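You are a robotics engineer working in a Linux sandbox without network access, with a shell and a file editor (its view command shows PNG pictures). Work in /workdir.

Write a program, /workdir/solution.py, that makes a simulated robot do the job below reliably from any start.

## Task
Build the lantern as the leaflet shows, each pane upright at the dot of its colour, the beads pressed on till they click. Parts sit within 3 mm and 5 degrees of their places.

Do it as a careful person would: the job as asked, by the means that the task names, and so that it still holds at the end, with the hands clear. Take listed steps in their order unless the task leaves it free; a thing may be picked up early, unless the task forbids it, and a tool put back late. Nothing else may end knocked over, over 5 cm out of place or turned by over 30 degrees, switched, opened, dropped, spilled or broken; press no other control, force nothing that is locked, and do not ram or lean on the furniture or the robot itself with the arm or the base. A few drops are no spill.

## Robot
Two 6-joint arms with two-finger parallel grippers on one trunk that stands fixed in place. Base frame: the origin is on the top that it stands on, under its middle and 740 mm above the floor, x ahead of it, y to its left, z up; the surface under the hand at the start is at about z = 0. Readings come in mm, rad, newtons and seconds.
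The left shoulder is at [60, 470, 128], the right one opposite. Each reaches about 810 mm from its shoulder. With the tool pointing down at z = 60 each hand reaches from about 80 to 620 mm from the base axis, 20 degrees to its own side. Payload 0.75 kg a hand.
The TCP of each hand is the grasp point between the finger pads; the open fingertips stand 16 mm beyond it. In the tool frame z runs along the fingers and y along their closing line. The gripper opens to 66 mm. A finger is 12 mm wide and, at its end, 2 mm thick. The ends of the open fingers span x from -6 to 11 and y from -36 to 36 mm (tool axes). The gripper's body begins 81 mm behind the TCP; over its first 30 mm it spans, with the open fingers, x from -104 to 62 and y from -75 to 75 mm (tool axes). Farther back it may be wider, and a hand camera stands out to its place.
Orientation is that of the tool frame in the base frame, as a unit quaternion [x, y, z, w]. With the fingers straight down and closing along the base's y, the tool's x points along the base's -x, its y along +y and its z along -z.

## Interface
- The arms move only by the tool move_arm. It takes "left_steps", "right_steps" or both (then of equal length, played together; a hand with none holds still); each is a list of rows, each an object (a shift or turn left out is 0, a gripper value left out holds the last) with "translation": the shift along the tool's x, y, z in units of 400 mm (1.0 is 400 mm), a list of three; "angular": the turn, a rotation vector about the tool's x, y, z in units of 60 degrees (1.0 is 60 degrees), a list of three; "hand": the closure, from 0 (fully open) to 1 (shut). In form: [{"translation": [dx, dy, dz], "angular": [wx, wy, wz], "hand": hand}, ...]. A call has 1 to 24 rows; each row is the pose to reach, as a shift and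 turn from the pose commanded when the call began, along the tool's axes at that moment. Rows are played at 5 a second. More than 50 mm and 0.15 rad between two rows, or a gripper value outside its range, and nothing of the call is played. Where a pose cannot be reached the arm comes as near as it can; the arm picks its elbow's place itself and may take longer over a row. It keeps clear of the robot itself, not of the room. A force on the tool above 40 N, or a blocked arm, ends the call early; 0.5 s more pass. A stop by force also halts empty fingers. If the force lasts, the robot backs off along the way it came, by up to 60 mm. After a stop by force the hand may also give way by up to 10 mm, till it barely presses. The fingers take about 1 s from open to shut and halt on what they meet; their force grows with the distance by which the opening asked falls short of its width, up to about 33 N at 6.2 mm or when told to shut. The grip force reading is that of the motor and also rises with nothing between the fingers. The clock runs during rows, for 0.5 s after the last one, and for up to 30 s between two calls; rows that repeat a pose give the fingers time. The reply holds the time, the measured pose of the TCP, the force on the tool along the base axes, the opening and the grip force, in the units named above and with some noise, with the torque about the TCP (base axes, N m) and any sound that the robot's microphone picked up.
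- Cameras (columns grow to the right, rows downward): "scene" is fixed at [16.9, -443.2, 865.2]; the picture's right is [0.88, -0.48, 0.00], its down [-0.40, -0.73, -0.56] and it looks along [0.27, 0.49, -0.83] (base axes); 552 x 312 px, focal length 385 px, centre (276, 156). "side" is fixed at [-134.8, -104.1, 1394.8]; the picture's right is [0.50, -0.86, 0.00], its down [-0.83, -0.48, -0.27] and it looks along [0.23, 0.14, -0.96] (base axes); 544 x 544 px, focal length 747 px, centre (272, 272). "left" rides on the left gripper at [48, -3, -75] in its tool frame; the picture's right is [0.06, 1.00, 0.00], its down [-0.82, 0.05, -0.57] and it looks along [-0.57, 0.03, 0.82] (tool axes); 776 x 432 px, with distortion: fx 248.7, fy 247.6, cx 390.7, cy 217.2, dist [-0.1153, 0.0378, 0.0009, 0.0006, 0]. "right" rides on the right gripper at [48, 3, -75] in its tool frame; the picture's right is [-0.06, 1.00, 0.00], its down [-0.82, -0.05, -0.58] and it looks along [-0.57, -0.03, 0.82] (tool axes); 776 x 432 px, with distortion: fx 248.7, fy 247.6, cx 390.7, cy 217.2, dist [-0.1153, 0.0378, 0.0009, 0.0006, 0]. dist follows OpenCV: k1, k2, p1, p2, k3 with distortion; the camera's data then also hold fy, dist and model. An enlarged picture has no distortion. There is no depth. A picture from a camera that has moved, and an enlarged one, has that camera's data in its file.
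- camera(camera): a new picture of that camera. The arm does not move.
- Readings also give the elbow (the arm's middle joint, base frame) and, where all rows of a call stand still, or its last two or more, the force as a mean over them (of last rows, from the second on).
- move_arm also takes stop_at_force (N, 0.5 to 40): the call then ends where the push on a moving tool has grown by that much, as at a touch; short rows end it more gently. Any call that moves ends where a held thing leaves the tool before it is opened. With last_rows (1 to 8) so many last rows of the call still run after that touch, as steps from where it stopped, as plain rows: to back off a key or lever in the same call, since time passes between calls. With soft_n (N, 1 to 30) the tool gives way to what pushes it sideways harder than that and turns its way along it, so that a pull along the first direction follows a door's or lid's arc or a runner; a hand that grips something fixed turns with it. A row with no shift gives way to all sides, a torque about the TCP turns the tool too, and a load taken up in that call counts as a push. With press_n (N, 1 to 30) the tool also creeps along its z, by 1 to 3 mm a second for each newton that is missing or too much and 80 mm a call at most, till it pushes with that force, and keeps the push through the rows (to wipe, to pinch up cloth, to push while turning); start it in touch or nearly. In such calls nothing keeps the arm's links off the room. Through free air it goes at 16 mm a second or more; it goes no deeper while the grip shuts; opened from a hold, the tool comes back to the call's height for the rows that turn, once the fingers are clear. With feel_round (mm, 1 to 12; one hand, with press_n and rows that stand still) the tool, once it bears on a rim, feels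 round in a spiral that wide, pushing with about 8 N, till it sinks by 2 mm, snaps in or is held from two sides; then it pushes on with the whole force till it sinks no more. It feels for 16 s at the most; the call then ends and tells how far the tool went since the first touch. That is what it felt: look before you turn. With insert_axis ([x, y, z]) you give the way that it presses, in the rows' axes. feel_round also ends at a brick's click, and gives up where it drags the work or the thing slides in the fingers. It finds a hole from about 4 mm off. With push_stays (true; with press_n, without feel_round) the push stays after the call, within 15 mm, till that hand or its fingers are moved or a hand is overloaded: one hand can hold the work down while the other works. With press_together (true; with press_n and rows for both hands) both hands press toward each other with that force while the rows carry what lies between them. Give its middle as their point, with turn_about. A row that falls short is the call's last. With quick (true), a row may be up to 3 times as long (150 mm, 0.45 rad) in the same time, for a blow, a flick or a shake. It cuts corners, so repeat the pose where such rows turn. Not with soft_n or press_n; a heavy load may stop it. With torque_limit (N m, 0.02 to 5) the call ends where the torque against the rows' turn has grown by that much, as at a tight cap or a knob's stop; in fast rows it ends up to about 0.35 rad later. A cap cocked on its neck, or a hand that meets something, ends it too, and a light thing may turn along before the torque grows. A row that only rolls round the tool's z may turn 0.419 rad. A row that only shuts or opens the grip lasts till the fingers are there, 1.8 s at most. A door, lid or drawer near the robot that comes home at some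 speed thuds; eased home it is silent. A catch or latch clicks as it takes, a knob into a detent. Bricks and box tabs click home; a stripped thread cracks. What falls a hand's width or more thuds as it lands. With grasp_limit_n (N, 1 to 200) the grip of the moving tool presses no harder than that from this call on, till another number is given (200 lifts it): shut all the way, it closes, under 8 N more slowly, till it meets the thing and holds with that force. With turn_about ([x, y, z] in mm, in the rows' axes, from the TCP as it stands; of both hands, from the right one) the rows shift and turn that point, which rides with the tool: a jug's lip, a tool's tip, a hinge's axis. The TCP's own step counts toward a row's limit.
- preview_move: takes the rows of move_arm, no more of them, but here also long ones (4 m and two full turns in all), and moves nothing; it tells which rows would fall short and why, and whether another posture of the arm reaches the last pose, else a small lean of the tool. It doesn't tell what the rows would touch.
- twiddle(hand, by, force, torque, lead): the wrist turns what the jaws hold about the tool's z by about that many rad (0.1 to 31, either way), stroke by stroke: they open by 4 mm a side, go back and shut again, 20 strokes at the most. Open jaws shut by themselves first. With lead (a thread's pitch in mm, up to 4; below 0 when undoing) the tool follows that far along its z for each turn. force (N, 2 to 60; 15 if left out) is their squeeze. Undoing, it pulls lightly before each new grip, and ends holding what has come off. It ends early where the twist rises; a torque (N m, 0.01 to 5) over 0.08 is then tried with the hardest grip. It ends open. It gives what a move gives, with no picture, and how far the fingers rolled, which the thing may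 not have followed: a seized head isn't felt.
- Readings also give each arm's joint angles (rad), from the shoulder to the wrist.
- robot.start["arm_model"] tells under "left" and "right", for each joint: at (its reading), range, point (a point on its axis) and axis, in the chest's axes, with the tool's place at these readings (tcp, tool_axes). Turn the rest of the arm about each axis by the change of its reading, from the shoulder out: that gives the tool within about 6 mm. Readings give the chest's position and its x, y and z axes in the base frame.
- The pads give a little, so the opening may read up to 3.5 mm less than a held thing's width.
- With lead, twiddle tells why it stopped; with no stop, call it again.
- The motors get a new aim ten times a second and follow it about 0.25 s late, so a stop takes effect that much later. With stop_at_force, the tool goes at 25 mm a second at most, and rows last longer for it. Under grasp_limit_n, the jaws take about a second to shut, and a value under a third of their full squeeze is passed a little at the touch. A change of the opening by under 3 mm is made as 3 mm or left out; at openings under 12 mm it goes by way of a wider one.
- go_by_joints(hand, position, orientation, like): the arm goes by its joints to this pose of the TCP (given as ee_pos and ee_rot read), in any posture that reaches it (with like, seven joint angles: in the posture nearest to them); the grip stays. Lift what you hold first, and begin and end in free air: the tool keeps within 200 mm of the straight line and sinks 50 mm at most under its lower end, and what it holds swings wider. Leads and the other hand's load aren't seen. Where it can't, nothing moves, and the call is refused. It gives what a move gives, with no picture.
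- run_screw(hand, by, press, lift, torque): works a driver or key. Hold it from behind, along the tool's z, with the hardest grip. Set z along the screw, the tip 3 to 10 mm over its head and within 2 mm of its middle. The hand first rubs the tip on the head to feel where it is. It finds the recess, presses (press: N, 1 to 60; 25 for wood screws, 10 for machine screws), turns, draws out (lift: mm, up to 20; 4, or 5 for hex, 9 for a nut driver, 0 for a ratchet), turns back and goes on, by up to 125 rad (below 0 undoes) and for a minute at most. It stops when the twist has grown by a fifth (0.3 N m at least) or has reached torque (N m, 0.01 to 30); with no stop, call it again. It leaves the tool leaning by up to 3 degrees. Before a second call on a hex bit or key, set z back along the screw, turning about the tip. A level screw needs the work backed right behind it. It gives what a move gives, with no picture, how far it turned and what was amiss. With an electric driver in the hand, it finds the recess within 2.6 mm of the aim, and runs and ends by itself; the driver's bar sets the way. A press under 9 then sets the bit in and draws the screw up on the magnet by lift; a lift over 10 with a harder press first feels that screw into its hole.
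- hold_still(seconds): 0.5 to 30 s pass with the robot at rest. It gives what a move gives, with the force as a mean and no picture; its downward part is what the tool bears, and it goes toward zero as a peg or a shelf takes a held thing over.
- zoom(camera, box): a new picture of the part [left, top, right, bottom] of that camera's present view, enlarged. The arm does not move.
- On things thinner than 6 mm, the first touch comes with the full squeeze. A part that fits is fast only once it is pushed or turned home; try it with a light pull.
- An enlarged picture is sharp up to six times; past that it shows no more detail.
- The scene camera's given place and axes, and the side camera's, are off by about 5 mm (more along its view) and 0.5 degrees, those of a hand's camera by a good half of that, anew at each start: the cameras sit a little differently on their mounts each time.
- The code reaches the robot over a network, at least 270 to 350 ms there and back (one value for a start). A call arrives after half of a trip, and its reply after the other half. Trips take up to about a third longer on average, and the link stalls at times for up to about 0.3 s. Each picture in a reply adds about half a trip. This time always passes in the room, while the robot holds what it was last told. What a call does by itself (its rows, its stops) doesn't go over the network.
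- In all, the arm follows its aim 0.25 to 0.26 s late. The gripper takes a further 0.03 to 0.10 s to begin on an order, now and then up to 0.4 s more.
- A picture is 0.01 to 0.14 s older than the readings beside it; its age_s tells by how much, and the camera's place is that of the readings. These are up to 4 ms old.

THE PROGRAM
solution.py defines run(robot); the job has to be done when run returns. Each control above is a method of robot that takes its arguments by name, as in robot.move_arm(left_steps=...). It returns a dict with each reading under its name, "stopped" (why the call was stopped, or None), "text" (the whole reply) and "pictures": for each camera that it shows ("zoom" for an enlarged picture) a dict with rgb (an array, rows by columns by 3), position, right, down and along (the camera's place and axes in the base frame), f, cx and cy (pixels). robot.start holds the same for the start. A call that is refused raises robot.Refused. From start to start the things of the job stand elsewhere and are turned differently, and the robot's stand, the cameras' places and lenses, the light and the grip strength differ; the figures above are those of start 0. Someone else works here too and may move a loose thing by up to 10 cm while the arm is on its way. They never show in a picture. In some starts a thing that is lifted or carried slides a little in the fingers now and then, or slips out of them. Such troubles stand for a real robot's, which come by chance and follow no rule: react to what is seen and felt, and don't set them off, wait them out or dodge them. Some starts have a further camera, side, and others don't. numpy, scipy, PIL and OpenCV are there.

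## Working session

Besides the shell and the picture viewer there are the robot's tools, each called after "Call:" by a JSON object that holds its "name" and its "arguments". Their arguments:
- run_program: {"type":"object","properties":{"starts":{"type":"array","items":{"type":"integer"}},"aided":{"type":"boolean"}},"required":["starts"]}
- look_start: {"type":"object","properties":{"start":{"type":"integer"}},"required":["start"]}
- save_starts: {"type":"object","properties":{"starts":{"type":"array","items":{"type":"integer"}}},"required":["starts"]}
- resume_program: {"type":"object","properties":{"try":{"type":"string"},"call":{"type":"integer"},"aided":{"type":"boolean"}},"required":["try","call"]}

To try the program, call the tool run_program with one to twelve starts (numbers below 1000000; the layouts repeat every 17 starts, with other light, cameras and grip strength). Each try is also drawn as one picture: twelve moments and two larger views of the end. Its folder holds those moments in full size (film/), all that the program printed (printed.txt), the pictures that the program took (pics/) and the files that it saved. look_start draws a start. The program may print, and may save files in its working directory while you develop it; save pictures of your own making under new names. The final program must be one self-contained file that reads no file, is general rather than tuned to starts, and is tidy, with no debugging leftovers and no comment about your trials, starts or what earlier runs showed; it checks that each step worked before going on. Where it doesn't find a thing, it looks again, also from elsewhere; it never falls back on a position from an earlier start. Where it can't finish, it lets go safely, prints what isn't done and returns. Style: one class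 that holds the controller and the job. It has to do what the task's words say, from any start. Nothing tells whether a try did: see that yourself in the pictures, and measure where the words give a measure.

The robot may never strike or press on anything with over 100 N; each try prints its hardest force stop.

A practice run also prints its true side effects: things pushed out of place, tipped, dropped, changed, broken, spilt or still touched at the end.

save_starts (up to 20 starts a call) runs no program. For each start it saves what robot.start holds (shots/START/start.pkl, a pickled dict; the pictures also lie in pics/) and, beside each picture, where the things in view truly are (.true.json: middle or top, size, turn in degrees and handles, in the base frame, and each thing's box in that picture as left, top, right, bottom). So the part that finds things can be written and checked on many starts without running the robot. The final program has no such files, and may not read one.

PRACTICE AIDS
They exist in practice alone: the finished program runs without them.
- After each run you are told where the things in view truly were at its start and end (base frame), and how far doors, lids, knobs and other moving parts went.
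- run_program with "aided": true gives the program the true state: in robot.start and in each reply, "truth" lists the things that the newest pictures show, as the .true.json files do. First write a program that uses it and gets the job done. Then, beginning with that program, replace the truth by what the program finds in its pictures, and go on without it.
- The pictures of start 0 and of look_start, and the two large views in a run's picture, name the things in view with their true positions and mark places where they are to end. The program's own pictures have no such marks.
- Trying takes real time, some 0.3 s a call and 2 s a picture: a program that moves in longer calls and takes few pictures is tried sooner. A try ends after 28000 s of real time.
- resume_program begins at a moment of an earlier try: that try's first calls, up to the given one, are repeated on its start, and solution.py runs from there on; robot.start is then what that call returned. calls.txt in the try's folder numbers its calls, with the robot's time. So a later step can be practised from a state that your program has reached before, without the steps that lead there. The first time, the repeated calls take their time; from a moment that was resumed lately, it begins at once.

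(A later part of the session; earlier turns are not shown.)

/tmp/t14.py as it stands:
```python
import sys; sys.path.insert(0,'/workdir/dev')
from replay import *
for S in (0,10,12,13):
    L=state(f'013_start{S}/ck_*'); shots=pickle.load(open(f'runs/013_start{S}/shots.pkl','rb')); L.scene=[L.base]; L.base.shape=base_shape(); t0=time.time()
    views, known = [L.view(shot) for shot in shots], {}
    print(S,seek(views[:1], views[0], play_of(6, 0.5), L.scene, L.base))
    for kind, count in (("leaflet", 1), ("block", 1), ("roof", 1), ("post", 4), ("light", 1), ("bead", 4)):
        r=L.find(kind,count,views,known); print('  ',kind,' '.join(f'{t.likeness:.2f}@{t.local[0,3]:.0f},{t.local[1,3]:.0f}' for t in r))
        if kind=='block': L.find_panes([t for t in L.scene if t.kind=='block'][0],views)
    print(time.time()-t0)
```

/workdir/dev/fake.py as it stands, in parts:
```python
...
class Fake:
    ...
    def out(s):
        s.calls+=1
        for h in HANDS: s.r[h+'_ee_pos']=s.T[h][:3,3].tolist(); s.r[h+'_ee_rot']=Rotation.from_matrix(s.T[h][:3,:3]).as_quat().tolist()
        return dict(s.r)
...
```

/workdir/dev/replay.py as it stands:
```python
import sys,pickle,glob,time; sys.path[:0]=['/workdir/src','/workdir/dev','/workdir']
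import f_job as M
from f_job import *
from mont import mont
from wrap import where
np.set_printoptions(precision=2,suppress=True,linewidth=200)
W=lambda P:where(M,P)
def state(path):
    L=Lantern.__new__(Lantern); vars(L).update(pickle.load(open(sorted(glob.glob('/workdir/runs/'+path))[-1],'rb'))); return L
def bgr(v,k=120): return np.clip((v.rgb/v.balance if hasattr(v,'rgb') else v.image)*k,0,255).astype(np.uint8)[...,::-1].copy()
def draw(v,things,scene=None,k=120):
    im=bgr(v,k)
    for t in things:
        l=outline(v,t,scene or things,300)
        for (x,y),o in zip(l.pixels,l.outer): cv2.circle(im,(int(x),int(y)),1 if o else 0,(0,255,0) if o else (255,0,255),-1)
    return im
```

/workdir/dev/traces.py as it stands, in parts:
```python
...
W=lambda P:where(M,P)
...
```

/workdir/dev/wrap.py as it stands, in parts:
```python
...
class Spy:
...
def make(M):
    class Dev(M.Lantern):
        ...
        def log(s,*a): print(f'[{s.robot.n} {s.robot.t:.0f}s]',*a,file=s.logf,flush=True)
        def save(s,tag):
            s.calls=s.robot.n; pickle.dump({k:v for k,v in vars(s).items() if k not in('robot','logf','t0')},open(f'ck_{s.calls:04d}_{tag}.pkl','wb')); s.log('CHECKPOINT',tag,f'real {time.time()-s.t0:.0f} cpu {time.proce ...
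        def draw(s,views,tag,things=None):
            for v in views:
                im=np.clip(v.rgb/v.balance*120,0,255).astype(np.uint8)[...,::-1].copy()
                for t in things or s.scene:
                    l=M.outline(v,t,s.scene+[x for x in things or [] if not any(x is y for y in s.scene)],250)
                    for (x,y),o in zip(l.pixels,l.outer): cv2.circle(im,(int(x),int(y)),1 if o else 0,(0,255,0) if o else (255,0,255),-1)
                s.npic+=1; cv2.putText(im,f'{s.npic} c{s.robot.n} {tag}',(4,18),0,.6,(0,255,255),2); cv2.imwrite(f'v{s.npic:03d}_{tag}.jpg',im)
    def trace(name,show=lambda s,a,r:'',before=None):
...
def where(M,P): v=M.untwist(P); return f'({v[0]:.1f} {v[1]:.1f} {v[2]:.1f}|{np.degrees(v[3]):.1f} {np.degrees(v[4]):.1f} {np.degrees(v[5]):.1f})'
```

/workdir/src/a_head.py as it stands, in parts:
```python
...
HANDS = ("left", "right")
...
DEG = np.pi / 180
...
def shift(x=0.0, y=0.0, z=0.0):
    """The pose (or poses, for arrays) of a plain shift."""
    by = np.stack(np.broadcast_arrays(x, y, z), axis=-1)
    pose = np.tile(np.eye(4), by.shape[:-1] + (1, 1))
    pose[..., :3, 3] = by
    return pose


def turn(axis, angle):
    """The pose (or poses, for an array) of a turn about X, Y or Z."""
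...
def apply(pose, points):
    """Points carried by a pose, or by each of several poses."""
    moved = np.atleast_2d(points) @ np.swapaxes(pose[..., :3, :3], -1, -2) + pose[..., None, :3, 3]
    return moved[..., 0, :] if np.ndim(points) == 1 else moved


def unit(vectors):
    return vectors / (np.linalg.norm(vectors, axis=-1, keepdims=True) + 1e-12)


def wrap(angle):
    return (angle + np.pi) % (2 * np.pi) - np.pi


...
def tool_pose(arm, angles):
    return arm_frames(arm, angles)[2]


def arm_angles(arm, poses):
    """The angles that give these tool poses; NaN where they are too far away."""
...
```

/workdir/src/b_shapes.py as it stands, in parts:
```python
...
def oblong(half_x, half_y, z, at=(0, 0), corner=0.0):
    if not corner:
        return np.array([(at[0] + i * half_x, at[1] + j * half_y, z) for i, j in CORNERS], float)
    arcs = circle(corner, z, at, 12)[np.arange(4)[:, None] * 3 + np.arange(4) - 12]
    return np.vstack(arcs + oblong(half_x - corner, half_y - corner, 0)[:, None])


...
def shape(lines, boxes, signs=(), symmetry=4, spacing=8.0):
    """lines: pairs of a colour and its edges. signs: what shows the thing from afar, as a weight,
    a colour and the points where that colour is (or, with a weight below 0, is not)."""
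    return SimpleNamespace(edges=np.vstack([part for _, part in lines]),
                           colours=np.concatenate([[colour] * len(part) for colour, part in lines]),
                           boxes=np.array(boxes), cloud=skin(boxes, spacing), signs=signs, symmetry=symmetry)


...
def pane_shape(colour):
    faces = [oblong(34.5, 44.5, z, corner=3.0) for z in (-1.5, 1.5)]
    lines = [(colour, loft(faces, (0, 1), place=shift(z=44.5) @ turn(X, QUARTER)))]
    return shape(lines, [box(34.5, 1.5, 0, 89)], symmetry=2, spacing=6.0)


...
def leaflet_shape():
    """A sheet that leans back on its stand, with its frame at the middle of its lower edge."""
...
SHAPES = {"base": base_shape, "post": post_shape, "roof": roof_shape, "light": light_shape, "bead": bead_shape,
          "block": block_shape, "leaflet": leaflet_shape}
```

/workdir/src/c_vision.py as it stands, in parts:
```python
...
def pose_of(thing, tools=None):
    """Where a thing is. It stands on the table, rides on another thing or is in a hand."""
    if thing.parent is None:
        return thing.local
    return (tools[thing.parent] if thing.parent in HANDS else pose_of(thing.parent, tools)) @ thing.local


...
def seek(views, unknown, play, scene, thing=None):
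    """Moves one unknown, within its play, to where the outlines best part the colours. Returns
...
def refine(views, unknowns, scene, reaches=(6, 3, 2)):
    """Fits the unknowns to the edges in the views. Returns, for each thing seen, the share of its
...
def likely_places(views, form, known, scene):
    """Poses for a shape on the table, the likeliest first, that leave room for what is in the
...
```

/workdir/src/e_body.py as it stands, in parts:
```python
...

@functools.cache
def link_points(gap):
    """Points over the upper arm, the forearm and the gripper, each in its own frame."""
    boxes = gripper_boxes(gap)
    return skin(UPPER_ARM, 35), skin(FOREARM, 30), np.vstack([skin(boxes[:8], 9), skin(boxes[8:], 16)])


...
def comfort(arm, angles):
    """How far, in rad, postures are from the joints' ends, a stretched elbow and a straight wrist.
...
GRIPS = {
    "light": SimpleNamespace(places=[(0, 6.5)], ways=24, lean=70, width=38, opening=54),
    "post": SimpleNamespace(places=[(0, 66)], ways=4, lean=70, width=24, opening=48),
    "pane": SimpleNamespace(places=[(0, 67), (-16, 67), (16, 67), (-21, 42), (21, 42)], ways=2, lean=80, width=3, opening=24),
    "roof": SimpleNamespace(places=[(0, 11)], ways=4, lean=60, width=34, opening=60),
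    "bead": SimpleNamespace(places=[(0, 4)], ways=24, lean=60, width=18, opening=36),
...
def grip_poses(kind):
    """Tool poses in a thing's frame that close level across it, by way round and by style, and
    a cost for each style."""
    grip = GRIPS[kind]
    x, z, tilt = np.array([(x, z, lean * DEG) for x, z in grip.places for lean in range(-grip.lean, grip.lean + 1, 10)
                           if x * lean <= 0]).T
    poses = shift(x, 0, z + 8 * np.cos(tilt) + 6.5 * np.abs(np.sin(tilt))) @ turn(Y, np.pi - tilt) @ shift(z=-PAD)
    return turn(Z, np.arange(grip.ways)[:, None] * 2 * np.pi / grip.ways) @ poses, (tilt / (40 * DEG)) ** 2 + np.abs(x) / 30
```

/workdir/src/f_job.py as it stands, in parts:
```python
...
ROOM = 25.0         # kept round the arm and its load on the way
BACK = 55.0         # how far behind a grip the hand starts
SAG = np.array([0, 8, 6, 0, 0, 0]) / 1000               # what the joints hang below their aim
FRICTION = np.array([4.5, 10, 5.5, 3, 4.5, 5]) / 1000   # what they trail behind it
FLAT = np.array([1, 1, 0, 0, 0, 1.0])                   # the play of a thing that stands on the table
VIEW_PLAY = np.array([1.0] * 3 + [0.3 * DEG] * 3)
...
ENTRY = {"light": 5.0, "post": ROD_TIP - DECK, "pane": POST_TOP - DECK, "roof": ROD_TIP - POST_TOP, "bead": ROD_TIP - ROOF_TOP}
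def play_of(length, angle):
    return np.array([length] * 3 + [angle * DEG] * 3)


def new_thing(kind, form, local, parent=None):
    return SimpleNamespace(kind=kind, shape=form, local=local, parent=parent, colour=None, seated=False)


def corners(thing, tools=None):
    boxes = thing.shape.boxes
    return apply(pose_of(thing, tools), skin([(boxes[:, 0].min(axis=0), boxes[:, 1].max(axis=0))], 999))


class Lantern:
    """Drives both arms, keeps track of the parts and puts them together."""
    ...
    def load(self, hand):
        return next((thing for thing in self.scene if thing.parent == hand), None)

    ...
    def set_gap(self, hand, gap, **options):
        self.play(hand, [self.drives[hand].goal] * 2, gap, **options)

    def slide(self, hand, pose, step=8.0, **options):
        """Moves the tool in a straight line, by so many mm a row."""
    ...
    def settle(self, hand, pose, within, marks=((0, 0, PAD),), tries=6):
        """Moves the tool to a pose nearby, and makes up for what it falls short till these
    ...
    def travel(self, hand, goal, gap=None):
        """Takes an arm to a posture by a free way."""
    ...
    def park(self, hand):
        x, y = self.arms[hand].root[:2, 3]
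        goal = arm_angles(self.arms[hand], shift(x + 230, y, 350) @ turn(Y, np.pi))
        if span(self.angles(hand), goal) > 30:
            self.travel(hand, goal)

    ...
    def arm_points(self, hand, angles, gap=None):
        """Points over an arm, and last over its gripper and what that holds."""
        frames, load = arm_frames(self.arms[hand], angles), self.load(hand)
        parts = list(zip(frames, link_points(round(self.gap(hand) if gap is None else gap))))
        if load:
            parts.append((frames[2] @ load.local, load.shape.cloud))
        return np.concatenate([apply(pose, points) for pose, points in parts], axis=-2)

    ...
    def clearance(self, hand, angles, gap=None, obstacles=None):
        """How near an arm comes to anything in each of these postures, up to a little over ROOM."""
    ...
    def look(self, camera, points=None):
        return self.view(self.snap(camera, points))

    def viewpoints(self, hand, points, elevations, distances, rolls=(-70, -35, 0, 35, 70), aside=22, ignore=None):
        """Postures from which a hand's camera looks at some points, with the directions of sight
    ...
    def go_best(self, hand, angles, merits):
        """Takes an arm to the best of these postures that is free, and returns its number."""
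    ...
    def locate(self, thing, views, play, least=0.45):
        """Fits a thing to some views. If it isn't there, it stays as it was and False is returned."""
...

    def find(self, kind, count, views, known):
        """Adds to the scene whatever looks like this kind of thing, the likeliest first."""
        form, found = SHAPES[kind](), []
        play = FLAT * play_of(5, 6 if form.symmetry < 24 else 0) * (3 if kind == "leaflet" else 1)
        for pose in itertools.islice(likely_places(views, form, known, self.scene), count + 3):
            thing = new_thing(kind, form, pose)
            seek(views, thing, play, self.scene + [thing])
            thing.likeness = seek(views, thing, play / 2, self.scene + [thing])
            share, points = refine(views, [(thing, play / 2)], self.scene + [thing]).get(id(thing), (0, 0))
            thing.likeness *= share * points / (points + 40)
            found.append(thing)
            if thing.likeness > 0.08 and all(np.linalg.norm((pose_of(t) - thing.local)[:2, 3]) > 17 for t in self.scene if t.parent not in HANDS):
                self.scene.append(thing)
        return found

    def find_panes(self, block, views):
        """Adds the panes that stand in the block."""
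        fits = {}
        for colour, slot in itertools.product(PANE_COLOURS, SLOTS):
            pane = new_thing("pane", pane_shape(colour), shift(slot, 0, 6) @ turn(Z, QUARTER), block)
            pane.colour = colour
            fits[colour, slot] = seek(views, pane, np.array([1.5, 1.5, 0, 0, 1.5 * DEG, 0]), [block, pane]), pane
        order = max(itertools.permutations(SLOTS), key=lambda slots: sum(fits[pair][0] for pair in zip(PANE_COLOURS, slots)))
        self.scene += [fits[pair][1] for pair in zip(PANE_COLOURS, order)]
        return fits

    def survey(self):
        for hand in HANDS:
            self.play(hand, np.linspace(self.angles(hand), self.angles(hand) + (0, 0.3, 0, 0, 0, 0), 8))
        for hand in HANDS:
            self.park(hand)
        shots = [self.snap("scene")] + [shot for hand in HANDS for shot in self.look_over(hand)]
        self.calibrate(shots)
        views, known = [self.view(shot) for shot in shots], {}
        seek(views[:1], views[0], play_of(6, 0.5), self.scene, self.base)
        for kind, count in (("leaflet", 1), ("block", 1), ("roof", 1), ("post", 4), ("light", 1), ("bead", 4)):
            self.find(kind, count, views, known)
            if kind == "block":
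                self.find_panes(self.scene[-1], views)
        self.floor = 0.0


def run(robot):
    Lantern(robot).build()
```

```bash
cd /workdir; python3 - <<'E'
p='src/f_job.py'; s=open(p).read()
a=s.index('    def find(self'); b=s.index('    def find_panes')
s=s[:a]+'''    def try_out(self, kind, pose, views):
        """A thing fitted to the views from a rough pose, with how much it looks like its kind."""
        thing = new_thing(kind, SHAPES[kind](), pose)
        play = FLAT * play_of(4, 8 if thing.shape.symmetry < 24 else 0) * (3 if kind == "leaflet" else 1)
        scene = self.scene + [thing]
        seek(views, thing, play, scene)
        gain = seek(views, thing, play / 2, scene)
        share, points = refine(views, [(thing, play / 2)], scene).get(id(thing), (0, 0))
        thing.likeness = gain * share * points / (points + 40)
        return thing

    def find(self, kind, count, views, known):
        """Adds to the scene what looks like this kind of thing, till that many clearly do."""
        found = []
        for pose in itertools.islice(likely_places(views, SHAPES[kind](), known, self.scene), 2 * count + 3):
            starts = [pose @ turn(Z, angle * DEG) for angle in ((0, 30, 60) if kind == "post" else (0,))]
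            thing = max((self.try_out(kind, start, views) for start in starts), key=lambda t: t.likeness)
            apart = min(np.linalg.norm((pose_of(t) - thing.local)[:2, 3]) for t in self.scene if t.parent not in HANDS)
            if thing.likeness > 0.08 and apart > 17:
                self.scene.append(thing)
                found.append(thing)
            if sum(t.likeness > 0.22 for t in found) >= count:
                break
        return found

'''+s[b:]
open(p,'w').write(s)
p='src/b_shapes.py'; s=open(p).read()
for n in('base','post','roof','light','bead','pane','block','leaflet'): s=s.replace(f'def {n}_shape',f'@functools.cache\ndef {n}_shape')
open(p,'w').write(s)
E
python3 /tmp/t14.py
```

```text
0 0.5255907491201608
   leaflet 0.47@467,-2
   block 0.37@234,-186
   roof 0.27@350,518
   post 0.61@263,282 0.63@340,210 0.56@161,97 0.51@80,229
   light 0.50@255,357
   bead 0.40@191,-39 0.39@85,-159 0.41@137,5 0.40@122,-34
5.10365629196167
10 0.5462483660130718
   leaflet 0.13@-147,208
   block 0.39@23,240
   roof 0.22@123,-264
   post 0.37@153,-71 0.41@89,-19 0.30@-37,-155 0.41@-40,109
   light 0.34@73,-147
   bead 0.34@249,294 0.40@87,74 0.33@271,221 0.32@380,150
5.863100528717041
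12 0.6833896777101647
   leaflet 0.34@453,58
   block 0.42@309,-225
   roof 0.39@375,390
   post 0.65@248,77 0.57@135,-107 0.61@403,4 0.48@46,134
   light 0.59@134,269
   bead 0.47@286,-2 0.52@339,-10 0.41@180,-204 0.44@95,-28
4.8457252979278564
13 0.6763552479815456
   leaflet 0.38@581,22
   block 0.30@341,-161
   roof 0.44@416,238
   post 0.56@310,44 0.66@508,387 0.46@211,213 0.50@384,573
   light 0.48@335,390
   bead 0.32@211,-19 0.51@324,126 0.28@118,-11 0.26@127,-60
4.606370687484741
```

```bash
cd /workdir; python3 - <<'E'
p='src/e_body.py'; s=open(p).read()
s=s.replace('''range(-grip.lean, grip.lean + 1, 10)
                           if x * lean <= 0]).T''','''range(-grip.lean, grip.lean + 1, 10)]).T''')
s=s.replace('''    poses = shift(x, 0, z + 8''','''    poses = shift(x, 0, z + 8''')
s+='''

def ways_round(kind):
    return turn(Z, np.arange(GRIPS[kind].ways) * 2 * np.pi / GRIPS[kind].ways)
'''
s=s.replace('''    """Tool poses in a thing's frame that close level across it, by way round and by style, and
    a cost for each style."""''','''    """Tool poses in a thing's frame that close level across it, and a cost for each."""''')
s=s.replace("return turn(Z, np.arange(grip.ways)[:, None] * 2 * np.pi / grip.ways) @ poses, (tilt","return poses, (tilt")
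open(p,'w').write(s)
p='src/f_job.py'; s=open(p).read()
s=s.replace('''play_of(4, 8 if thing.shape.symmetry < 24 else 0) * (3 if kind == "leaflet" else 1)''','''play_of(4 + thing.shape.boxes[0, 1, 0] / 20, 8 if thing.shape.symmetry < 24 else 0)''')
s=s.replace('''        if load:
            parts.append''','''        if load and gap is None:
            parts.append''').replace('''"""Points over an arm, and last over its gripper and what that holds."""''','''"""Points over an arm and its gripper: as it is, with its load, or empty and open by gap."""''')
s=s.replace('''            self.find(kind, count, views, known)
            if kind == "block":
                self.find_panes(self.scene[-1], views)
        self.floor = 0.0
''','''            found = self.find(kind, count, views, known)
            if kind == "block":
                self.find_panes(found[-1], views)
        self.floor = 0.0
        self.table = np.float32([pose_of(t)[:2, 3] for t in self.scene if t.likeness > 0.22] + [arm.root[:2, 3] for arm in self.arms.values()])
''')
s=s.replace("colour=None, seated=False)","colour=None, seated=False, likeness=1.0)")
s=s.replace("SAG = np","HOVER = 136.0       # the height of a part's foot when it is brought over the base\nLIFT = 35.0         # how far a part goes straight up from the table\nSAG = np")
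a=s.index('\n\ndef run(robot)')
s=s[:a]+'''
    # ------------------------------------------------------------ choosing grips

    def hold_costs(self, hand, thing, pose, grips, rise, gap, wanted=True):
        """What it costs a hand to hold a thing at a pose, for each way round and each grip. It is
        infinite where the hand can't move in along its fingers or carry the thing up by rise."""
        tools = pose @ ways_round(thing.kind)[:, None] @ grips
        angles = arm_angles(self.arms[hand], np.stack([tools, tools @ shift(z=-BACK), shift(z=rise) @ tools]))
        spare = comfort(self.arms[hand], angles).min(axis=0)
        fine = (spare > 0.04) & (np.abs(angles - angles[0]).max(axis=(0, 3)) < 1) & wanted
        costs = np.full(fine.shape, np.inf)
        if fine.any():
            obstacles = self.obstacles(hand, thing, other_arm=False)
            room = np.min([self.clearance(hand, stage[fine], gap, obstacles) for stage in angles[:2]], axis=0)
            costs[fine] = np.where(room > 2.5, (6 / np.maximum(room, 4)) ** 2 + 0.12 / spare[fine] + np.abs(angles[0, fine, 3]) / 4, np.inf)
        return costs

    def seat_costs(self, hand, thing, seat, grips, wanted=True):
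        pose = self.base.local @ seat
        return self.hold_costs(hand, thing, pose, grips, HOVER - pose[2, 3], GRIPS[thing.kind].width + 14, wanted)

    def table_costs(self, hand, thing, pose, grips, wanted=True):
        return self.hold_costs(hand, thing, pose, grips, LIFT, GRIPS[thing.kind].opening, wanted)

    def free_spots(self, thing):
        """Poses on the table with room for a thing, those that suit both arms best first."""
        spots = np.array(list(itertools.product(range(60, 460, 20), range(-300, 301, 20))), float)
        spots = spots[[cv2.pointPolygonTest(cv2.convexHull(self.table), spot, False) >= 0 for spot in spots]]
        cloud = self.obstacles(HANDS[0], thing, other_arm=False)[0][0].data
        room = cKDTree(cloud[cloud[:, 2] < 150, :2]).query(spots)[0] - np.linalg.norm(thing.shape.boxes[0, 1, :2])
        far = np.max([np.linalg.norm(spots - arm.root[:2, 3], axis=1) for arm in self.arms.values()], axis=0)
        merits = np.where(room > 14, np.minimum(room, 70) - far / 2.5, -np.inf)
        while np.isfinite(merits.max()):
            spot = spots[merits.argmax()]
            merits[np.linalg.norm(spots - spot, axis=1) < 45] = -np.inf
            for angle in (0, 25, -25) if thing.shape.symmetry < 24 else (0,):
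                yield shift(*spot) @ turn(Z, angle * DEG)

    def relays(self, hand, thing, grips, costs, ends):
        """Ways to go on by setting a thing down, for either hand to take it anew."""
        new_grips = grip_poses(thing.kind)[0]
        for spot in itertools.islice(self.free_spots(thing), 24):
            put = costs + self.table_costs(hand, thing, spot, grips, np.isfinite(costs)).min(axis=0)
            if np.isfinite(put.min()):
                on = min((self.table_costs(taker, thing, spot, new_grips, np.isfinite(end)) + end).min() for taker, end in ends.items())
                if np.isfinite(on):
                    yield SimpleNamespace(cost=put.min() + on + 6, grip=put.argmin(), spot=spot, taking=None)

    def handovers(self, hand, thing, grips, costs, ends):
        """Ways to go on by passing a pane to the other hand in the air."""
        taker, gap = OTHER[hand], GRIPS["pane"].opening
        new_grips = (ways_round("pane")[:, None] @ grip_poses("pane")[0]).reshape(-1, 4, 4)
        sums = costs[:, None] + np.tile(ends[taker], 2)
        x, y, z, yaw, roll = (part.ravel() for part in np.meshgrid(
            (180, 260, 340), (-120, 0, 120), (220, 290), np.arange(0, 360, 20) * DEG, np.arange(-40, 41, 20) * DEG))
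        spots = shift(x, y, z) @ turn(Z, yaw) @ turn(Y, roll)
        body = link_points(gap)[2]
        tree, bulky = cKDTree(body), body[:, 2] < -40
        for pair in np.argsort(sums, axis=None)[:np.isfinite(sums).sum()]:
            give, take = np.unravel_index(pair, sums.shape)
            apart = tree.query(apply(inv(grips[give]) @ new_grips[take], body))[0]
            if apart.min() < 12 or apart[bulky].min() < 35:
                continue
            angles = {h: arm_angles(self.arms[h], np.stack([spots @ grip, spots @ grip @ shift(z=-BACK)]))
                      for h, grip in ((hand, grips[give]), (taker, new_grips[take]))}
            spare = np.min([np.minimum(comfort(self.arms[h], a), 0.6) - np.abs(a[..., 3]) / 10 for h, a in angles.items()], axis=(0, 1))
            for i in np.argsort(-spare)[:min(4, np.sum(spare > 0.05))]:
                room = min(self.clearance(h, a[:, i], gap, self.obstacles(h, thing, other_arm=False)).min() for h, a in angles.items())
                if room > ROOM:
                    yield SimpleNamespace(cost=sums[give, take] + 0.3 / spare[i] + 20 / apart.min() + 6, grip=give, spot=spots[i], taking=new_grips[take])
                    break

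    def way_on(self, hand, thing, grips, costs, seat):
        """Which of these grips, at these costs so far, gets a thing to its seat best. The answer
        holds the spot where the thing changes grip on its way, if it must."""
        direct = costs + self.seat_costs(hand, thing, seat, grips, np.isfinite(costs)).min(axis=0)
        ways = [SimpleNamespace(cost=direct.min(), grip=direct.argmin(), spot=None)]
        if direct.min() > 12 and np.isfinite(costs.min()):
            new_grips, extras = grip_poses(thing.kind)
            ends = {taker: extras + self.seat_costs(taker, thing, seat, new_grips).min(axis=0) for taker in HANDS}
            ways += itertools.islice((self.handovers if thing.kind == "pane" else self.relays)(hand, thing, grips, costs, ends), 4)
        return min(ways, key=lambda way: way.cost)

    def choose(self, things, seat):
        """The thing, the hand and the grip to begin with."""
        grips, extras = grip_poses(things[0].kind)
        ends = {hand: self.seat_costs(hand, things[0], seat, grips).min(axis=0) for hand in HANDS}
        starts = [(thing, hand, extras + self.table_costs(hand, thing, pose_of(thing), grips)) for thing in things for hand in HANDS]
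        starts.sort(key=lambda start: min((start[2] + ends[start[1]]).min(), start[2].min() + 12))
        for thing, hand, costs in starts:
            way = self.way_on(hand, thing, grips, costs.min(axis=0), seat)
            if np.isfinite(way.cost):
                return thing, hand, ways_round(thing.kind)[costs[:, way.grip].argmin()] @ grips[way.grip]
        raise RuntimeError(f"no hand can bring a {things[0].kind} to its place")

    def seats(self):
        """What goes where on the base, in the leaflet's order."""
        rods = np.array(CORNERS) * PITCH
        steps = [("light", None, shift(z=DECK))] + [("post", None, shift(*rod, DECK)) for rod in rods]
        steps += [("pane", colour, turn(Z, self.dots[colour] * QUARTER) @ shift(PITCH, 0, DECK) @ turn(Z, QUARTER)) for colour in PANE_COLOURS]
        return steps + [("roof", None, shift(z=POST_TOP))] + [("bead", None, shift(*rod, ROOF_TOP)) for rod in rods]
'''+s[a:]
open(p,'w').write(s)
E
cat > dev/plan.py <<'E'
"""Dry run of the planner on the true layouts."""
import sys,time,re; sys.path.insert(0,'/workdir/dev')
from fake import *
np.set_printoptions(precision=2,suppress=True,linewidth=200)
KIND={'battery tea light':'light','cap bead':'bead','grooved post':'post','lantern base':'base','lantern roof':'roof','slotted block':'block'}
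LEAF={0:(564,2,-85),1:(610,-69,-84),2:(617,172,-84),4:(595,-42,-101),6:(632,131,-89),7:(648,-92,-93),8:(646,85,-91),9:(565,35,-89),11:(635,9,-92),12:(550,58,-90),13:(678,22,-90)}
def layout(S,L):
    txt=open('/workdir/truth_all.txt').read().split('--- ')[S+1]
    for m in re.finditer(r'   ([a-z ]+) \[(.*?)\] \[.*?\] (\S+)',txt):
        if m[1] in KIND: x,y,z=eval(m[2]); L.scene.append(new_thing(KIND[m[1]],SHAPES[KIND[m[1]]](),shift(x,y)@turn(Z,float(m[3])*DEG)))
    get=lambda k:[t for t in L.scene if t.kind==k]
    L.base=get('base')[0]; L.dots=dict(yellow=0,blue=1,green=2,red=3)
    for c,x in zip(('green','red','blue','yellow'),SLOTS[::-1]):
        p=new_thing('pane',pane_shape(c),shift(x,0,6)@turn(Z,QUARTER),get('block')[0]); p.colour=c; L.scene.append(p)
    if S in LEAF: x,y,a=LEAF[S]; L.scene.append(new_thing('leaflet',leaflet_shape(),shift(x,y)@turn(Z,a*DEG)@shift(y=-97)))
    L.floor=0.; L.table=np.float32([pose_of(t)[:2,3] for t in L.scene]+[a.root[:2,3] for a in L.arms.values()])
tilt=lambda g:round(np.degrees(np.arccos(-g[2,2])))
if __name__=='__main__':
  for S in map(int,sys.argv[1:]):
    L=Lantern(Fake(S)); layout(S,L); t0=time.time(); out=[]
    for kind,colour,seat in L.seats():
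        things=[t for t in L.scene if t.kind==kind and t.colour==colour and not t.seated]; s=kind[:2]+':'
        try:
            thing,hand,grip=L.choose(things,seat)
            for _ in range(4):
                way=L.way_on(hand,thing,grip[None],np.zeros(1),seat); s+=f'{hand[0].upper()}{tilt(grip)}'
                if way.spot is None: s+=f'({way.cost:.0f})'; break
                if way.taking is not None: hand,grip=OTHER[hand],way.taking; s+='~'
                else: thing.local=way.spot; s+='_'; thing,hand,grip=L.choose([thing],seat)
        except RuntimeError as e: s+='FAIL'; thing=things[0]
        thing.parent,thing.local,thing.seated=L.base,seat,True; out.append(s)
    print(S,' '.join(out),f'{time.time()-t0:.0f}s',flush=True)
E
(python3 dev/plan.py 0 1 2 3 4 5 6 7 8 > /tmp/p1.txt 2>&1 &) ; timeout 550 python3 dev/plan.py 9 10 11 12 13 14 15 16; sleep 5; cat /tmp/p1.txt
```

```text
9 li:R0(3) po:R20(1) po:R10(1) po:L40(1) po:L20(1) pa:R10(1) pa:R10(1) pa:R0(2) pa:R0(1) ro:L20(1) be:R10(2) be:R10(2) be:R10(2) be:R20(2) 9s
10 li:R20(3) po:L10(1) po:L10(1) po:L10(1) po:R20(1) pa:L10(1) pa:L10(1) pa:L10(1) pa:L10(1) ro:R10(2) be:L10(2) be:L10(2) be:L10(2) be:R10(2) 7s
11 li:L10(3) po:L10(1) po:L10(1) po:L10(1) po:L10(1) pa:R50(4) pa:L30(3) pa:R50~L30(3) pa:L30(3) ro:L10(1) be:L10(2) be:L10(2) be:L10(2) be:L10(2) 10s
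12 li:L20(3) po:L20(1) po:L10(1) po:L10(1) po:L10(1) pa:R40~L40(3) pa:R50(4) pa:R30(3) pa:L60(5) ro:L20(1) be:R30(2) be:L10(2) be:L10(2) be:L10(2) 9s
13 li:FAIL po:L50(1) po:L30(1) po:L40(1) po:L10_R30(1) pa:R20(2) pa:R50~L40(3) pa:R20(3) pa:R40(3) ro:L40(1) be:L30(2) be:R30(2) be:R10(2) be:R30(2) 10s
14 li:L0(3) po:L20(1) po:L10(1) po:R20(1) po:L20(2) pa:R20(3) pa:R30(3) pa:R20(2) pa:R50~L40(3) ro:L20(1) be:L10(2) be:L10(2) be:R10(2) be:L20(2) 8s
15 li:L0(3) po:R20(1) po:L10(1) po:L10(1) po:L10(1) pa:R50(4) pa:R20(2) pa:R20(2) pa:R10(2) ro:L10(1) be:R10(2) be:L10(2) be:L10(2) be:R10(2) 8s
16 li:L0(3) po:L0(1) po:L20(1) po:L10(1) po:L30(1) pa:R50(3) pa:R40~L40(4) pa:R40~L40(4) pa:R50~L40(3) ro:L10(1) be:L10(2) be:L10(2) be:R30(2) be:L30(2) 10s
0 li:L0(3) po:L10(1) po:L20(1) po:L10(1) po:L10(1) pa:R20(4) pa:R50(4) pa:R40~L40(4) pa:L40(3) ro:L20(1) be:L10(2) be:R20(2) be:L20(2) be:L10(2) 9s
1 li:R0(3) po:R10(1) po:R20(1) po:R20(1) po:L20(1) pa:R20(2) pa:R10(2) pa:R40(3) pa:R10(1) ro:L30(1) be:R10(2) be:R10(2) be:L30(2) be:R20(2) 6s
2 li:L20(3) po:L10(1) po:L10(1) po:L10(1) po:L10(1) pa:R40~L40(3) pa:L40(3) pa:R40~L40(3) pa:L20(2) ro:L20(1) be:L10(2) be:L10(2) be:L20(2) be:L10(2) 11s
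3 li:R20(3) po:L10(1) po:L10(1) po:L10(1) po:L10(1) pa:R20(2) pa:R50~L30(4) pa:R10(2) pa:R10(2) ro:L20(1) be:L10(2) be:L10(2) be:R10(2) be:L10(2) 9s
4 li:L10(3) po:L10(1) po:L10(1) po:L10(1) po:L20(1) pa:R40~L40(4) pa:R50~L30(3) pa:R40~L40(4) pa:L60(5) ro:L10(1) be:L10(2) be:L30(2) be:L30(2) be:R20_L20(2) 15s
5 li:L0(3) po:L10(1) po:L10(1) po:L10(1) po:L20(1) pa:R20(2) pa:R10(2) pa:R30(3) pa:L30(4) ro:L20(1) be:L10(2) be:L10(2) be:L10(2) be:L10(2) 8s
6 li:L0(3) po:L10(1) po:L10(1) po:L10(1) po:L10(1) pa:R40~L40(4) pa:L60(5) pa:R40~L40(3) pa:L40(4) ro:L10(1) be:L10(2) be:L10(2) be:L10(2) be:L10(2) 10s
7 li:R20(3) po:R20(1) po:R30(1) po:L30(1) po:R50(2) pa:R20(2) pa:R40(3) pa:R10(2) pa:R10(2) ro:L30(1) be:R20(2) be:R20(2) be:R10(2) be:R10(2) 5s
```

```bash
cd /workdir; python3 - <<'E'
p='src/f_job.py'; s=open(p).read()
a=s.index('\n\ndef run(robot)')
s=s[:a]+'''
    # ------------------------------------------------------------ taking and setting down

    def go_to(self, hand, pose, gap=None):
        self.travel(hand, arm_angles(self.arms[hand], pose), gap)

    def holds(self, hand, thing):
        return -4.5 < self.gap(hand) - GRIPS[thing.kind].width < 3 and self.gap(hand) > 0.6

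    def close_on(self, hand, thing, grip):
        """Moves in along the fingers and shuts them on a thing."""
        pose = pose_of(thing, self.tools())
        self.settle(hand, pose @ grip @ shift(z=-28), np.eye(3) / 2.5, tries=2)
        self.settle(hand, pose @ grip, np.eye(3) / 1.2, tries=4)
        self.set_gap(hand, 0)
        if not self.holds(hand, thing):
            self.set_gap(hand, GRIPS[thing.kind].opening)
            self.slide(hand, pose @ grip @ shift(z=-BACK))
            raise RuntimeError(f"the fingers missed the {thing.kind}")
        thing.parent, thing.local = hand, inv(self.tool(hand)) @ pose
        thing.local[1, 3] = 0.0

    def take(self, hand, thing, grip):
        """Picks a thing up from the table or the block."""
        self.park(OTHER[hand])
        self.set_gap(hand, GRIPS[thing.kind].opening)
        self.go_to(hand, pose_of(thing) @ grip @ shift(z=-BACK))
        stand = thing.parent or thing
        play = np.array([3, 3, 1, 0, 0, 5 * DEG * (stand.shape.symmetry < 24)])
        views = [self.look(hand, np.vstack([corners(stand), corners(thing)]) + self.rng.normal(0, 8, (16, 3)))]
        if not self.locate(stand, views, play):
            raise RuntimeError(f"the {thing.kind} isn't where it was")
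        self.close_on(hand, thing, grip)
        self.slide(hand, shift(z=LIFT) @ self.tool(hand))

    def let_go(self, hand, parent):
        """Opens the fingers a little and draws them back. The load then rides on parent."""
        thing, tool = self.load(hand), self.tool(hand)
        thing.local = (inv(pose_of(parent)) if parent else np.eye(4)) @ tool @ thing.local
        thing.parent = parent
        self.set_gap(hand, GRIPS[thing.kind].width + 14)
        self.slide(hand, tool @ shift(z=-BACK))

    def watch(self, hand, points, count):
        """Views of what a hand holds and of these points: from its own camera, and from the other
        hand's in so many directions."""
        watcher, thing = OTHER[hand], self.load(hand)
        shown = np.vstack([points, corners(thing, self.tools())])
        angles, sights, share = self.viewpoints(watcher, shown, (20, 30, 42), (260, 340, 430, 520), (-60, -30, 0, 30, 60))
        far = np.linalg.norm(tool_pose(self.arms[watcher], angles)[:, :3, 3] - shown.mean(axis=0), axis=1)
        merits, level = 2 * share - far / 1500, unit(sights[:, :2])
        crossing = np.abs(level[:, None, 0] * level[:, 1] - level[:, None, 1] * level[:, 0])
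        first = self.go_best(watcher, angles, merits + (count > 1) * (merits + 1.2 * crossing).max(axis=1, initial=0))
        views = [self.look(watcher, shown)]
        if count > 1:
            self.go_best(watcher, angles, merits + 1.2 * crossing[first])
            views.append(self.look(watcher, shown))
        return views + [self.look(hand, shown)]

    def measure(self, thing, views, rough):
        """Fits a held thing and the base to the views. Returns whether both were found."""
        in_hand = np.array([2.5, 1, 2.5, 1.5 * DEG, 3 * DEG, 1.5 * DEG]) * rough
        on_table = FLAT * play_of(2, 1.5) * rough
        if rough >= 1:
            for scale in (1, 0.3):
                seek(views, self.base, on_table * scale, self.scene)
                seek(views, thing, in_hand * scale, self.scene)
        unknowns = [(thing, in_hand), (self.base, on_table)] + [(view, VIEW_PLAY) for view in views]
        shares = refine(views, unknowns, self.scene)
        return min(shares.get(id(t), (0, 0))[0] for t in (thing, self.base)) > 0.4

    def line_up(self, hand, seat):
        """Brings a hand's load over its seat and measures both. Returns the seat, turned as suits."""
        thing = self.load(hand)
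        grip = inv(thing.local)
        seat = seat @ ways_round(thing.kind)[self.seat_costs(hand, thing, seat, grip[None])[:, 0].argmin()]
        self.park(OTHER[hand])
        self.go_to(hand, shift(z=HOVER - seat[2, 3]) @ self.base.local @ seat @ grip)
        marks = apply(self.base.local, np.vstack([oblong(PITCH, PITCH, ROD_TIP), oblong(50, 50, DECK)]))
        mouth = apply(self.base.local @ seat @ shift(z=ENTRY[thing.kind]), oblong(*thing.shape.boxes[0, 1, :2], 2))
        views = self.watch(hand, np.vstack([marks, mouth, mouth]), 2)
        if not self.measure(thing, views, 1):
            raise RuntimeError(f"the {thing.kind} or the base isn't where it should be")
        return seat, views

    def over(self, hand, seat, height):
        """The tool's pose that puts its load so high above a seat."""
        return shift(z=height) @ self.base.local @ seat @ inv(self.load(hand).local)

    def foot_marks(self, hand):
        thing = self.load(hand)
        return apply(thing.local, oblong(*thing.shape.boxes[0, 1, :2], 0))

    def insert(self, hand, seat, views):
        thing, entry = self.load(hand), ENTRY[self.load(hand).kind]
        self.settle(hand, self.over(hand, seat, entry + 5), np.eye(3) / 2.5, self.foot_marks(hand), tries=2)
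        shown = np.vstack([apply(self.base.local @ seat, oblong(35, 35, entry - 25)), corners(thing, self.tools())])
        views = views + [self.look(OTHER[hand], shown)]
        self.measure(thing, views, 0.5)
        self.settle(hand, self.over(hand, seat, entry + 3), np.diag([1 / 0.7, 1 / 0.7, 1 / 2]), self.foot_marks(hand))
        for height in (entry - 5, entry - 14, entry - 40, 0):
            self.slide(hand, self.over(hand, seat, max(height, 0)), 3)
            self.note(hand, seat)
            if height <= 0:
                break
        self.let_go(hand, self.base)
        thing.seated = self.locate(thing, [self.look(OTHER[hand], corners(thing))], play_of(1.5, 2))

    def fit(self, kind, colour, seat):
        things = [t for t in self.scene if t.kind == kind and t.colour == colour and not t.seated]
        thing, hand, grip = self.choose(things, seat)
        self.take(hand, thing, grip)
        self.insert(hand, *self.line_up(hand, seat))
'''+s[a:]
open(p,'w').write(s)
E
cat >> dev/traces.py <<'E'
def note(s,hand,seat):
    P=M.inv(s.base.local@seat)@M.pose_of(s.load(hand),s.tools()); s.log('   at',W(P),'F',s.reply[hand+'_wrist_force'],'gap',s.gap(hand))
Dev.note=note
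trace('choose',lambda s,a,r:f'{r[0].kind} {r[1]} at {W(M.pose_of(r[0]))} tilt {np.degrees(np.arccos(-r[2][2,2])):.0f}')
trace('close_on',lambda s,a,r:f'gap {s.gap(a[0])} force {s.reply[a[0]+"_gripper_force"]} {W(a[1].local)}')
def before_measure(s,a): s._b=(a[0].local.copy(),s.base.local.copy())
trace('measure',lambda s,a,r:(s.draw(a[1] if a[2]>=1 else a[1][-1:],'measure_'+a[0].kind),f'{r} part {W(a[0].local@M.inv(s._b[0]))} base {W(M.inv(s._b[1])@s.base.local)} {shares(s)}')[1],before_measure)
trace('take',lambda s,a,r:s.save('took_'+a[1].kind))
trace('line_up',lambda s,a,r:(setattr(s,'lined',(a[0],r)),s.save('lined'),delattr(s,'lined'))[1])
trace('fit',lambda s,a,r:s.save('fit_'+a[0]))
E
cat > solution.py <<'E'
import sys; sys.path[:0]=['/workdir/src','/workdir/dev']
import f_job as M, wrap
def run(robot):
    L=wrap.make(M)(robot); L.survey()
    for kind,colour,seat in L.seats()[:5]: L.fit(kind,colour,seat)
E
cat > /tmp/t15.py <<'E'
import sys,time; sys.path.insert(0,'/workdir/dev')
from plan import *
import f_job
r=Fake(0); L=Lantern(r); layout(0,L); t0=time.time()
L.locate=lambda *a,**k:True; L.measure=lambda *a:True; L.holds=lambda *a:True; L.note=lambda *a:0; f_job.SAG=f_job.SAG*0; f_job.FRICTION=f_job.FRICTION*0
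for kind,colour,seat in L.seats()[:5]: L.fit(kind,colour,seat); print(kind,time.time()-t0,r.rows,r.calls)
E
python3 /tmp/t15.py
```

```text
light 1.350888729095459 157 20
post 2.0067532062530518 360 42
post 2.7293150424957275 551 63
post 3.2922022342681885 712 83
post 3.851349353790283 874 103
```

Call:
{"name": "run_program", "arguments": {"starts": [0,9]}}

```text
start 0: the program ran to its end; ended at 483 s after 231 calls; force stops 0; side effects: none; picture: runs/014_start0/film.png
truly, at the start (base frame, mm): lantern base middle [320.0, 52.0, 62.0], turned 156.0 degrees; battery tea light middle [261.0, 355.0, 18.0], turned 102.0 degrees; grooved post middle [165.0, 96.0, 45.0], turned -75.0 degrees; grooved post middle [85.0, 229.0, 45.0], turned 174.0 degrees; grooved post middle [268.0, 280.0, 45.0], turned 59.0 degrees; grooved post middle [344.0, 208.0, 45.0], turned -125.0 degrees; lantern pane middle [238.0, -161.0, 51.0], turned -5.0 degrees; lantern pane middle [228.0, -263.0, 51.0], turned -5.0 degrees; lantern pane middle [242.0, -114.0, 51.0], turned -5.0 degrees; lantern pane middle [233.0, -214.0, 51.0], turned -5.0 degrees; lantern roof middle [357.0, 515.0, 21.0], turned 36.0 degrees; cap bead middle [140.0, 6.0, 9.0], turned -158.0 degrees; cap bead middle [86.0, -159.0, 9.0], turned -105.0 degrees; cap bead middle [124.0, -33.0, 9.0], turned -102.0 degrees; cap bead middle [193.0, -39.0, 9.0], turned -4.0 degrees; slotted block middle [235.0, -187.0, 11.0], turned -95.0 degrees
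truly, at the end (base frame, mm): lantern base middle [322.0, 52.0, 62.0], turned 155.0 degrees; battery tea light middle [322.0, 51.0, 38.0], turned -72.0 degrees; grooved post middle [377.0, 72.0, 65.0], turned -113.0 degrees; grooved post middle [343.0, -4.0, 65.0], turned -25.0 degrees; grooved post middle [266.0, 31.0, 65.0], turned 155.0 degrees; grooved post middle [302.0, 107.0, 65.0], turned -25.0 degrees; lantern pane middle [238.0, -161.0, 51.0], turned -5.0 degrees; lantern pane middle [228.0, -263.0, 51.0], turned -5.0 degrees; lantern pane middle [242.0, -114.0, 51.0], turned -5.0 degrees; lantern pane middle [233.0, -214.0, 51.0], turned -5.0 degrees; lantern roof middle [357.0, 515.0, 21.0], turned 36.0 degrees; cap bead middle [140.0, 6.0, 9.0], turned -158.0 degrees; cap bead middle [86.0, -159.0, 9.0], turned -105.0 degrees; cap bead middle [124.0, -33.0, 9.0], turned -102.0 degrees; cap bead middle [193.0, -39.0, 9.0], turned -4.0 degrees; leaflet middle [564.0, 2.0, 133.0], turned -85.0 degrees

start 9: the program ran to its end; ended at 487 s after 229 calls; force stops 0; side effects: none; picture: runs/014_start9/film.png
truly, at the start (base frame, mm): lantern base middle [297.0, -87.0, 62.0], turned 96.0 degrees; battery tea light middle [68.0, 86.0, 18.0], turned -156.0 degrees; grooved post middle [436.0, 385.0, 45.0], turned 32.0 degrees; grooved post middle [300.0, 257.0, 45.0], turned 160.0 degrees; grooved post middle [262.0, 106.0, 45.0], turned -78.0 degrees; grooved post middle [89.0, -117.0, 45.0], turned 175.0 degrees; lantern pane middle [331.0, -297.0, 51.0], turned 5.0 degrees; lantern pane middle [341.0, -400.0, 51.0], turned 5.0 degrees; lantern pane middle [327.0, -250.0, 51.0], turned 5.0 degrees; lantern pane middle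 [336.0, -350.0, 51.0], turned 5.0 degrees; lantern roof middle [159.0, 302.0, 21.0], turned 76.0 degrees; cap bead middle [45.0, -82.0, 9.0], turned -149.0 degrees; cap bead middle [45.0, -185.0, 9.0], turned 73.0 degrees; cap bead middle [245.0, -203.0, 9.0], turned 111.0 degrees; cap bead middle [111.0, -273.0, 9.0], turned -9.0 degrees; slotted block middle [334.0, -323.0, 11.0], turned -85.0 degrees
truly, at the end (base frame, mm): lantern base middle [297.0, -88.0, 62.0], turned 97.0 degrees; battery tea light middle [297.0, -89.0, 38.0], turned 90.0 degrees; grooved post middle [344.0, -125.0, 65.0], turned -82.0 degrees; grooved post middle [261.0, -135.0, 65.0], turned -83.0 degrees; grooved post middle [333.0, -42.0, 65.0], turned -83.0 degrees; grooved post middle [250.0, -52.0, 65.0], turned -83.0 degrees; lantern pane middle [331.0, -297.0, 51.0], turned 5.0 degrees; lantern pane middle [341.0, -400.0, 51.0], turned 5.0 degrees; lantern pane middle [327.0, -250.0, 51.0], turned 5.0 degrees; lantern pane middle [336.0, -350.0, 51.0], turned 5.0 degrees; lantern roof middle [159.0, 302.0, 21.0], turned 76.0 degrees; cap bead middle [45.0, -82.0, 9.0], turned -149.0 degrees; cap bead middle [45.0, -185.0, 9.0], turned 73.0 degrees; cap bead middle [245.0, -203.0, 9.0], turned 111.0 degrees; cap bead middle [111.0, -273.0, 9.0], turned -9.0 degrees; leaflet middle [565.0, 35.0, 133.0], turned -89.0 degrees
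```

```bash
cd /workdir && ls && ls src dev runs | head -100 && wc -l src/*.py dev/*.py && cat solution.py
```

```text
dev
m1.png
m2.png
m3.png
mont.py
pics
runs
shots
solution.py
src
start0
truth_all.txt
dev:
__pycache__
cal1.py
cal2.py
cal3.py
cal4.py
collect.py
data.py
fake.py
lib0.py
meas1.py
meas2.py
plan.py
replay.py
traces.py
vis0.py
wrap.py

runs:
002_start0
003_start0
004_start0
005_start0
005_start15
005_start3
005_start8
006_start0
006_start15
006_start8
007_start0
007_start15
008_start0
009_start0
009_start1
009_start10
009_start11
009_start2
009_start3
009_start4
009_start5
009_start6
009_start7
009_start8
009_start9
010_start0
010_start1
010_start2
010_start3
011_start3
012_start0
012_start1
012_start2
012_start3
013_start0
013_start10
013_start12
013_start13
013_start4
014_start0
014_start9

src:
__pycache__
a_head.py
b_shapes.py
c_vision.py
d_calib.py
e_body.py
f_job.py
   128 src/a_head.py
   187 src/b_shapes.py
   270 src/c_vision.py
    40 src/d_calib.py
    95 src/e_body.py
   640 src/f_job.py
    40 dev/cal1.py
    39 dev/cal2.py
    11 dev/cal3.py
    10 dev/cal4.py
    89 dev/collect.py
    54 dev/data.py
    29 dev/fake.py
    99 dev/lib0.py
    20 dev/meas1.py
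    28 dev/meas2.py
    32 dev/plan.py
    16 dev/replay.py
    27 dev/traces.py
   161 dev/vis0.py
    51 dev/wrap.py
  2066 total
import sys; sys.path[:0]=['/workdir/src','/workdir/dev']
import f_job as M, wrap
def run(robot):
    L=wrap.make(M)(robot); L.survey()
    for kind,colour,seat in L.seats()[:5]: L.fit(kind,colour,seat)
```

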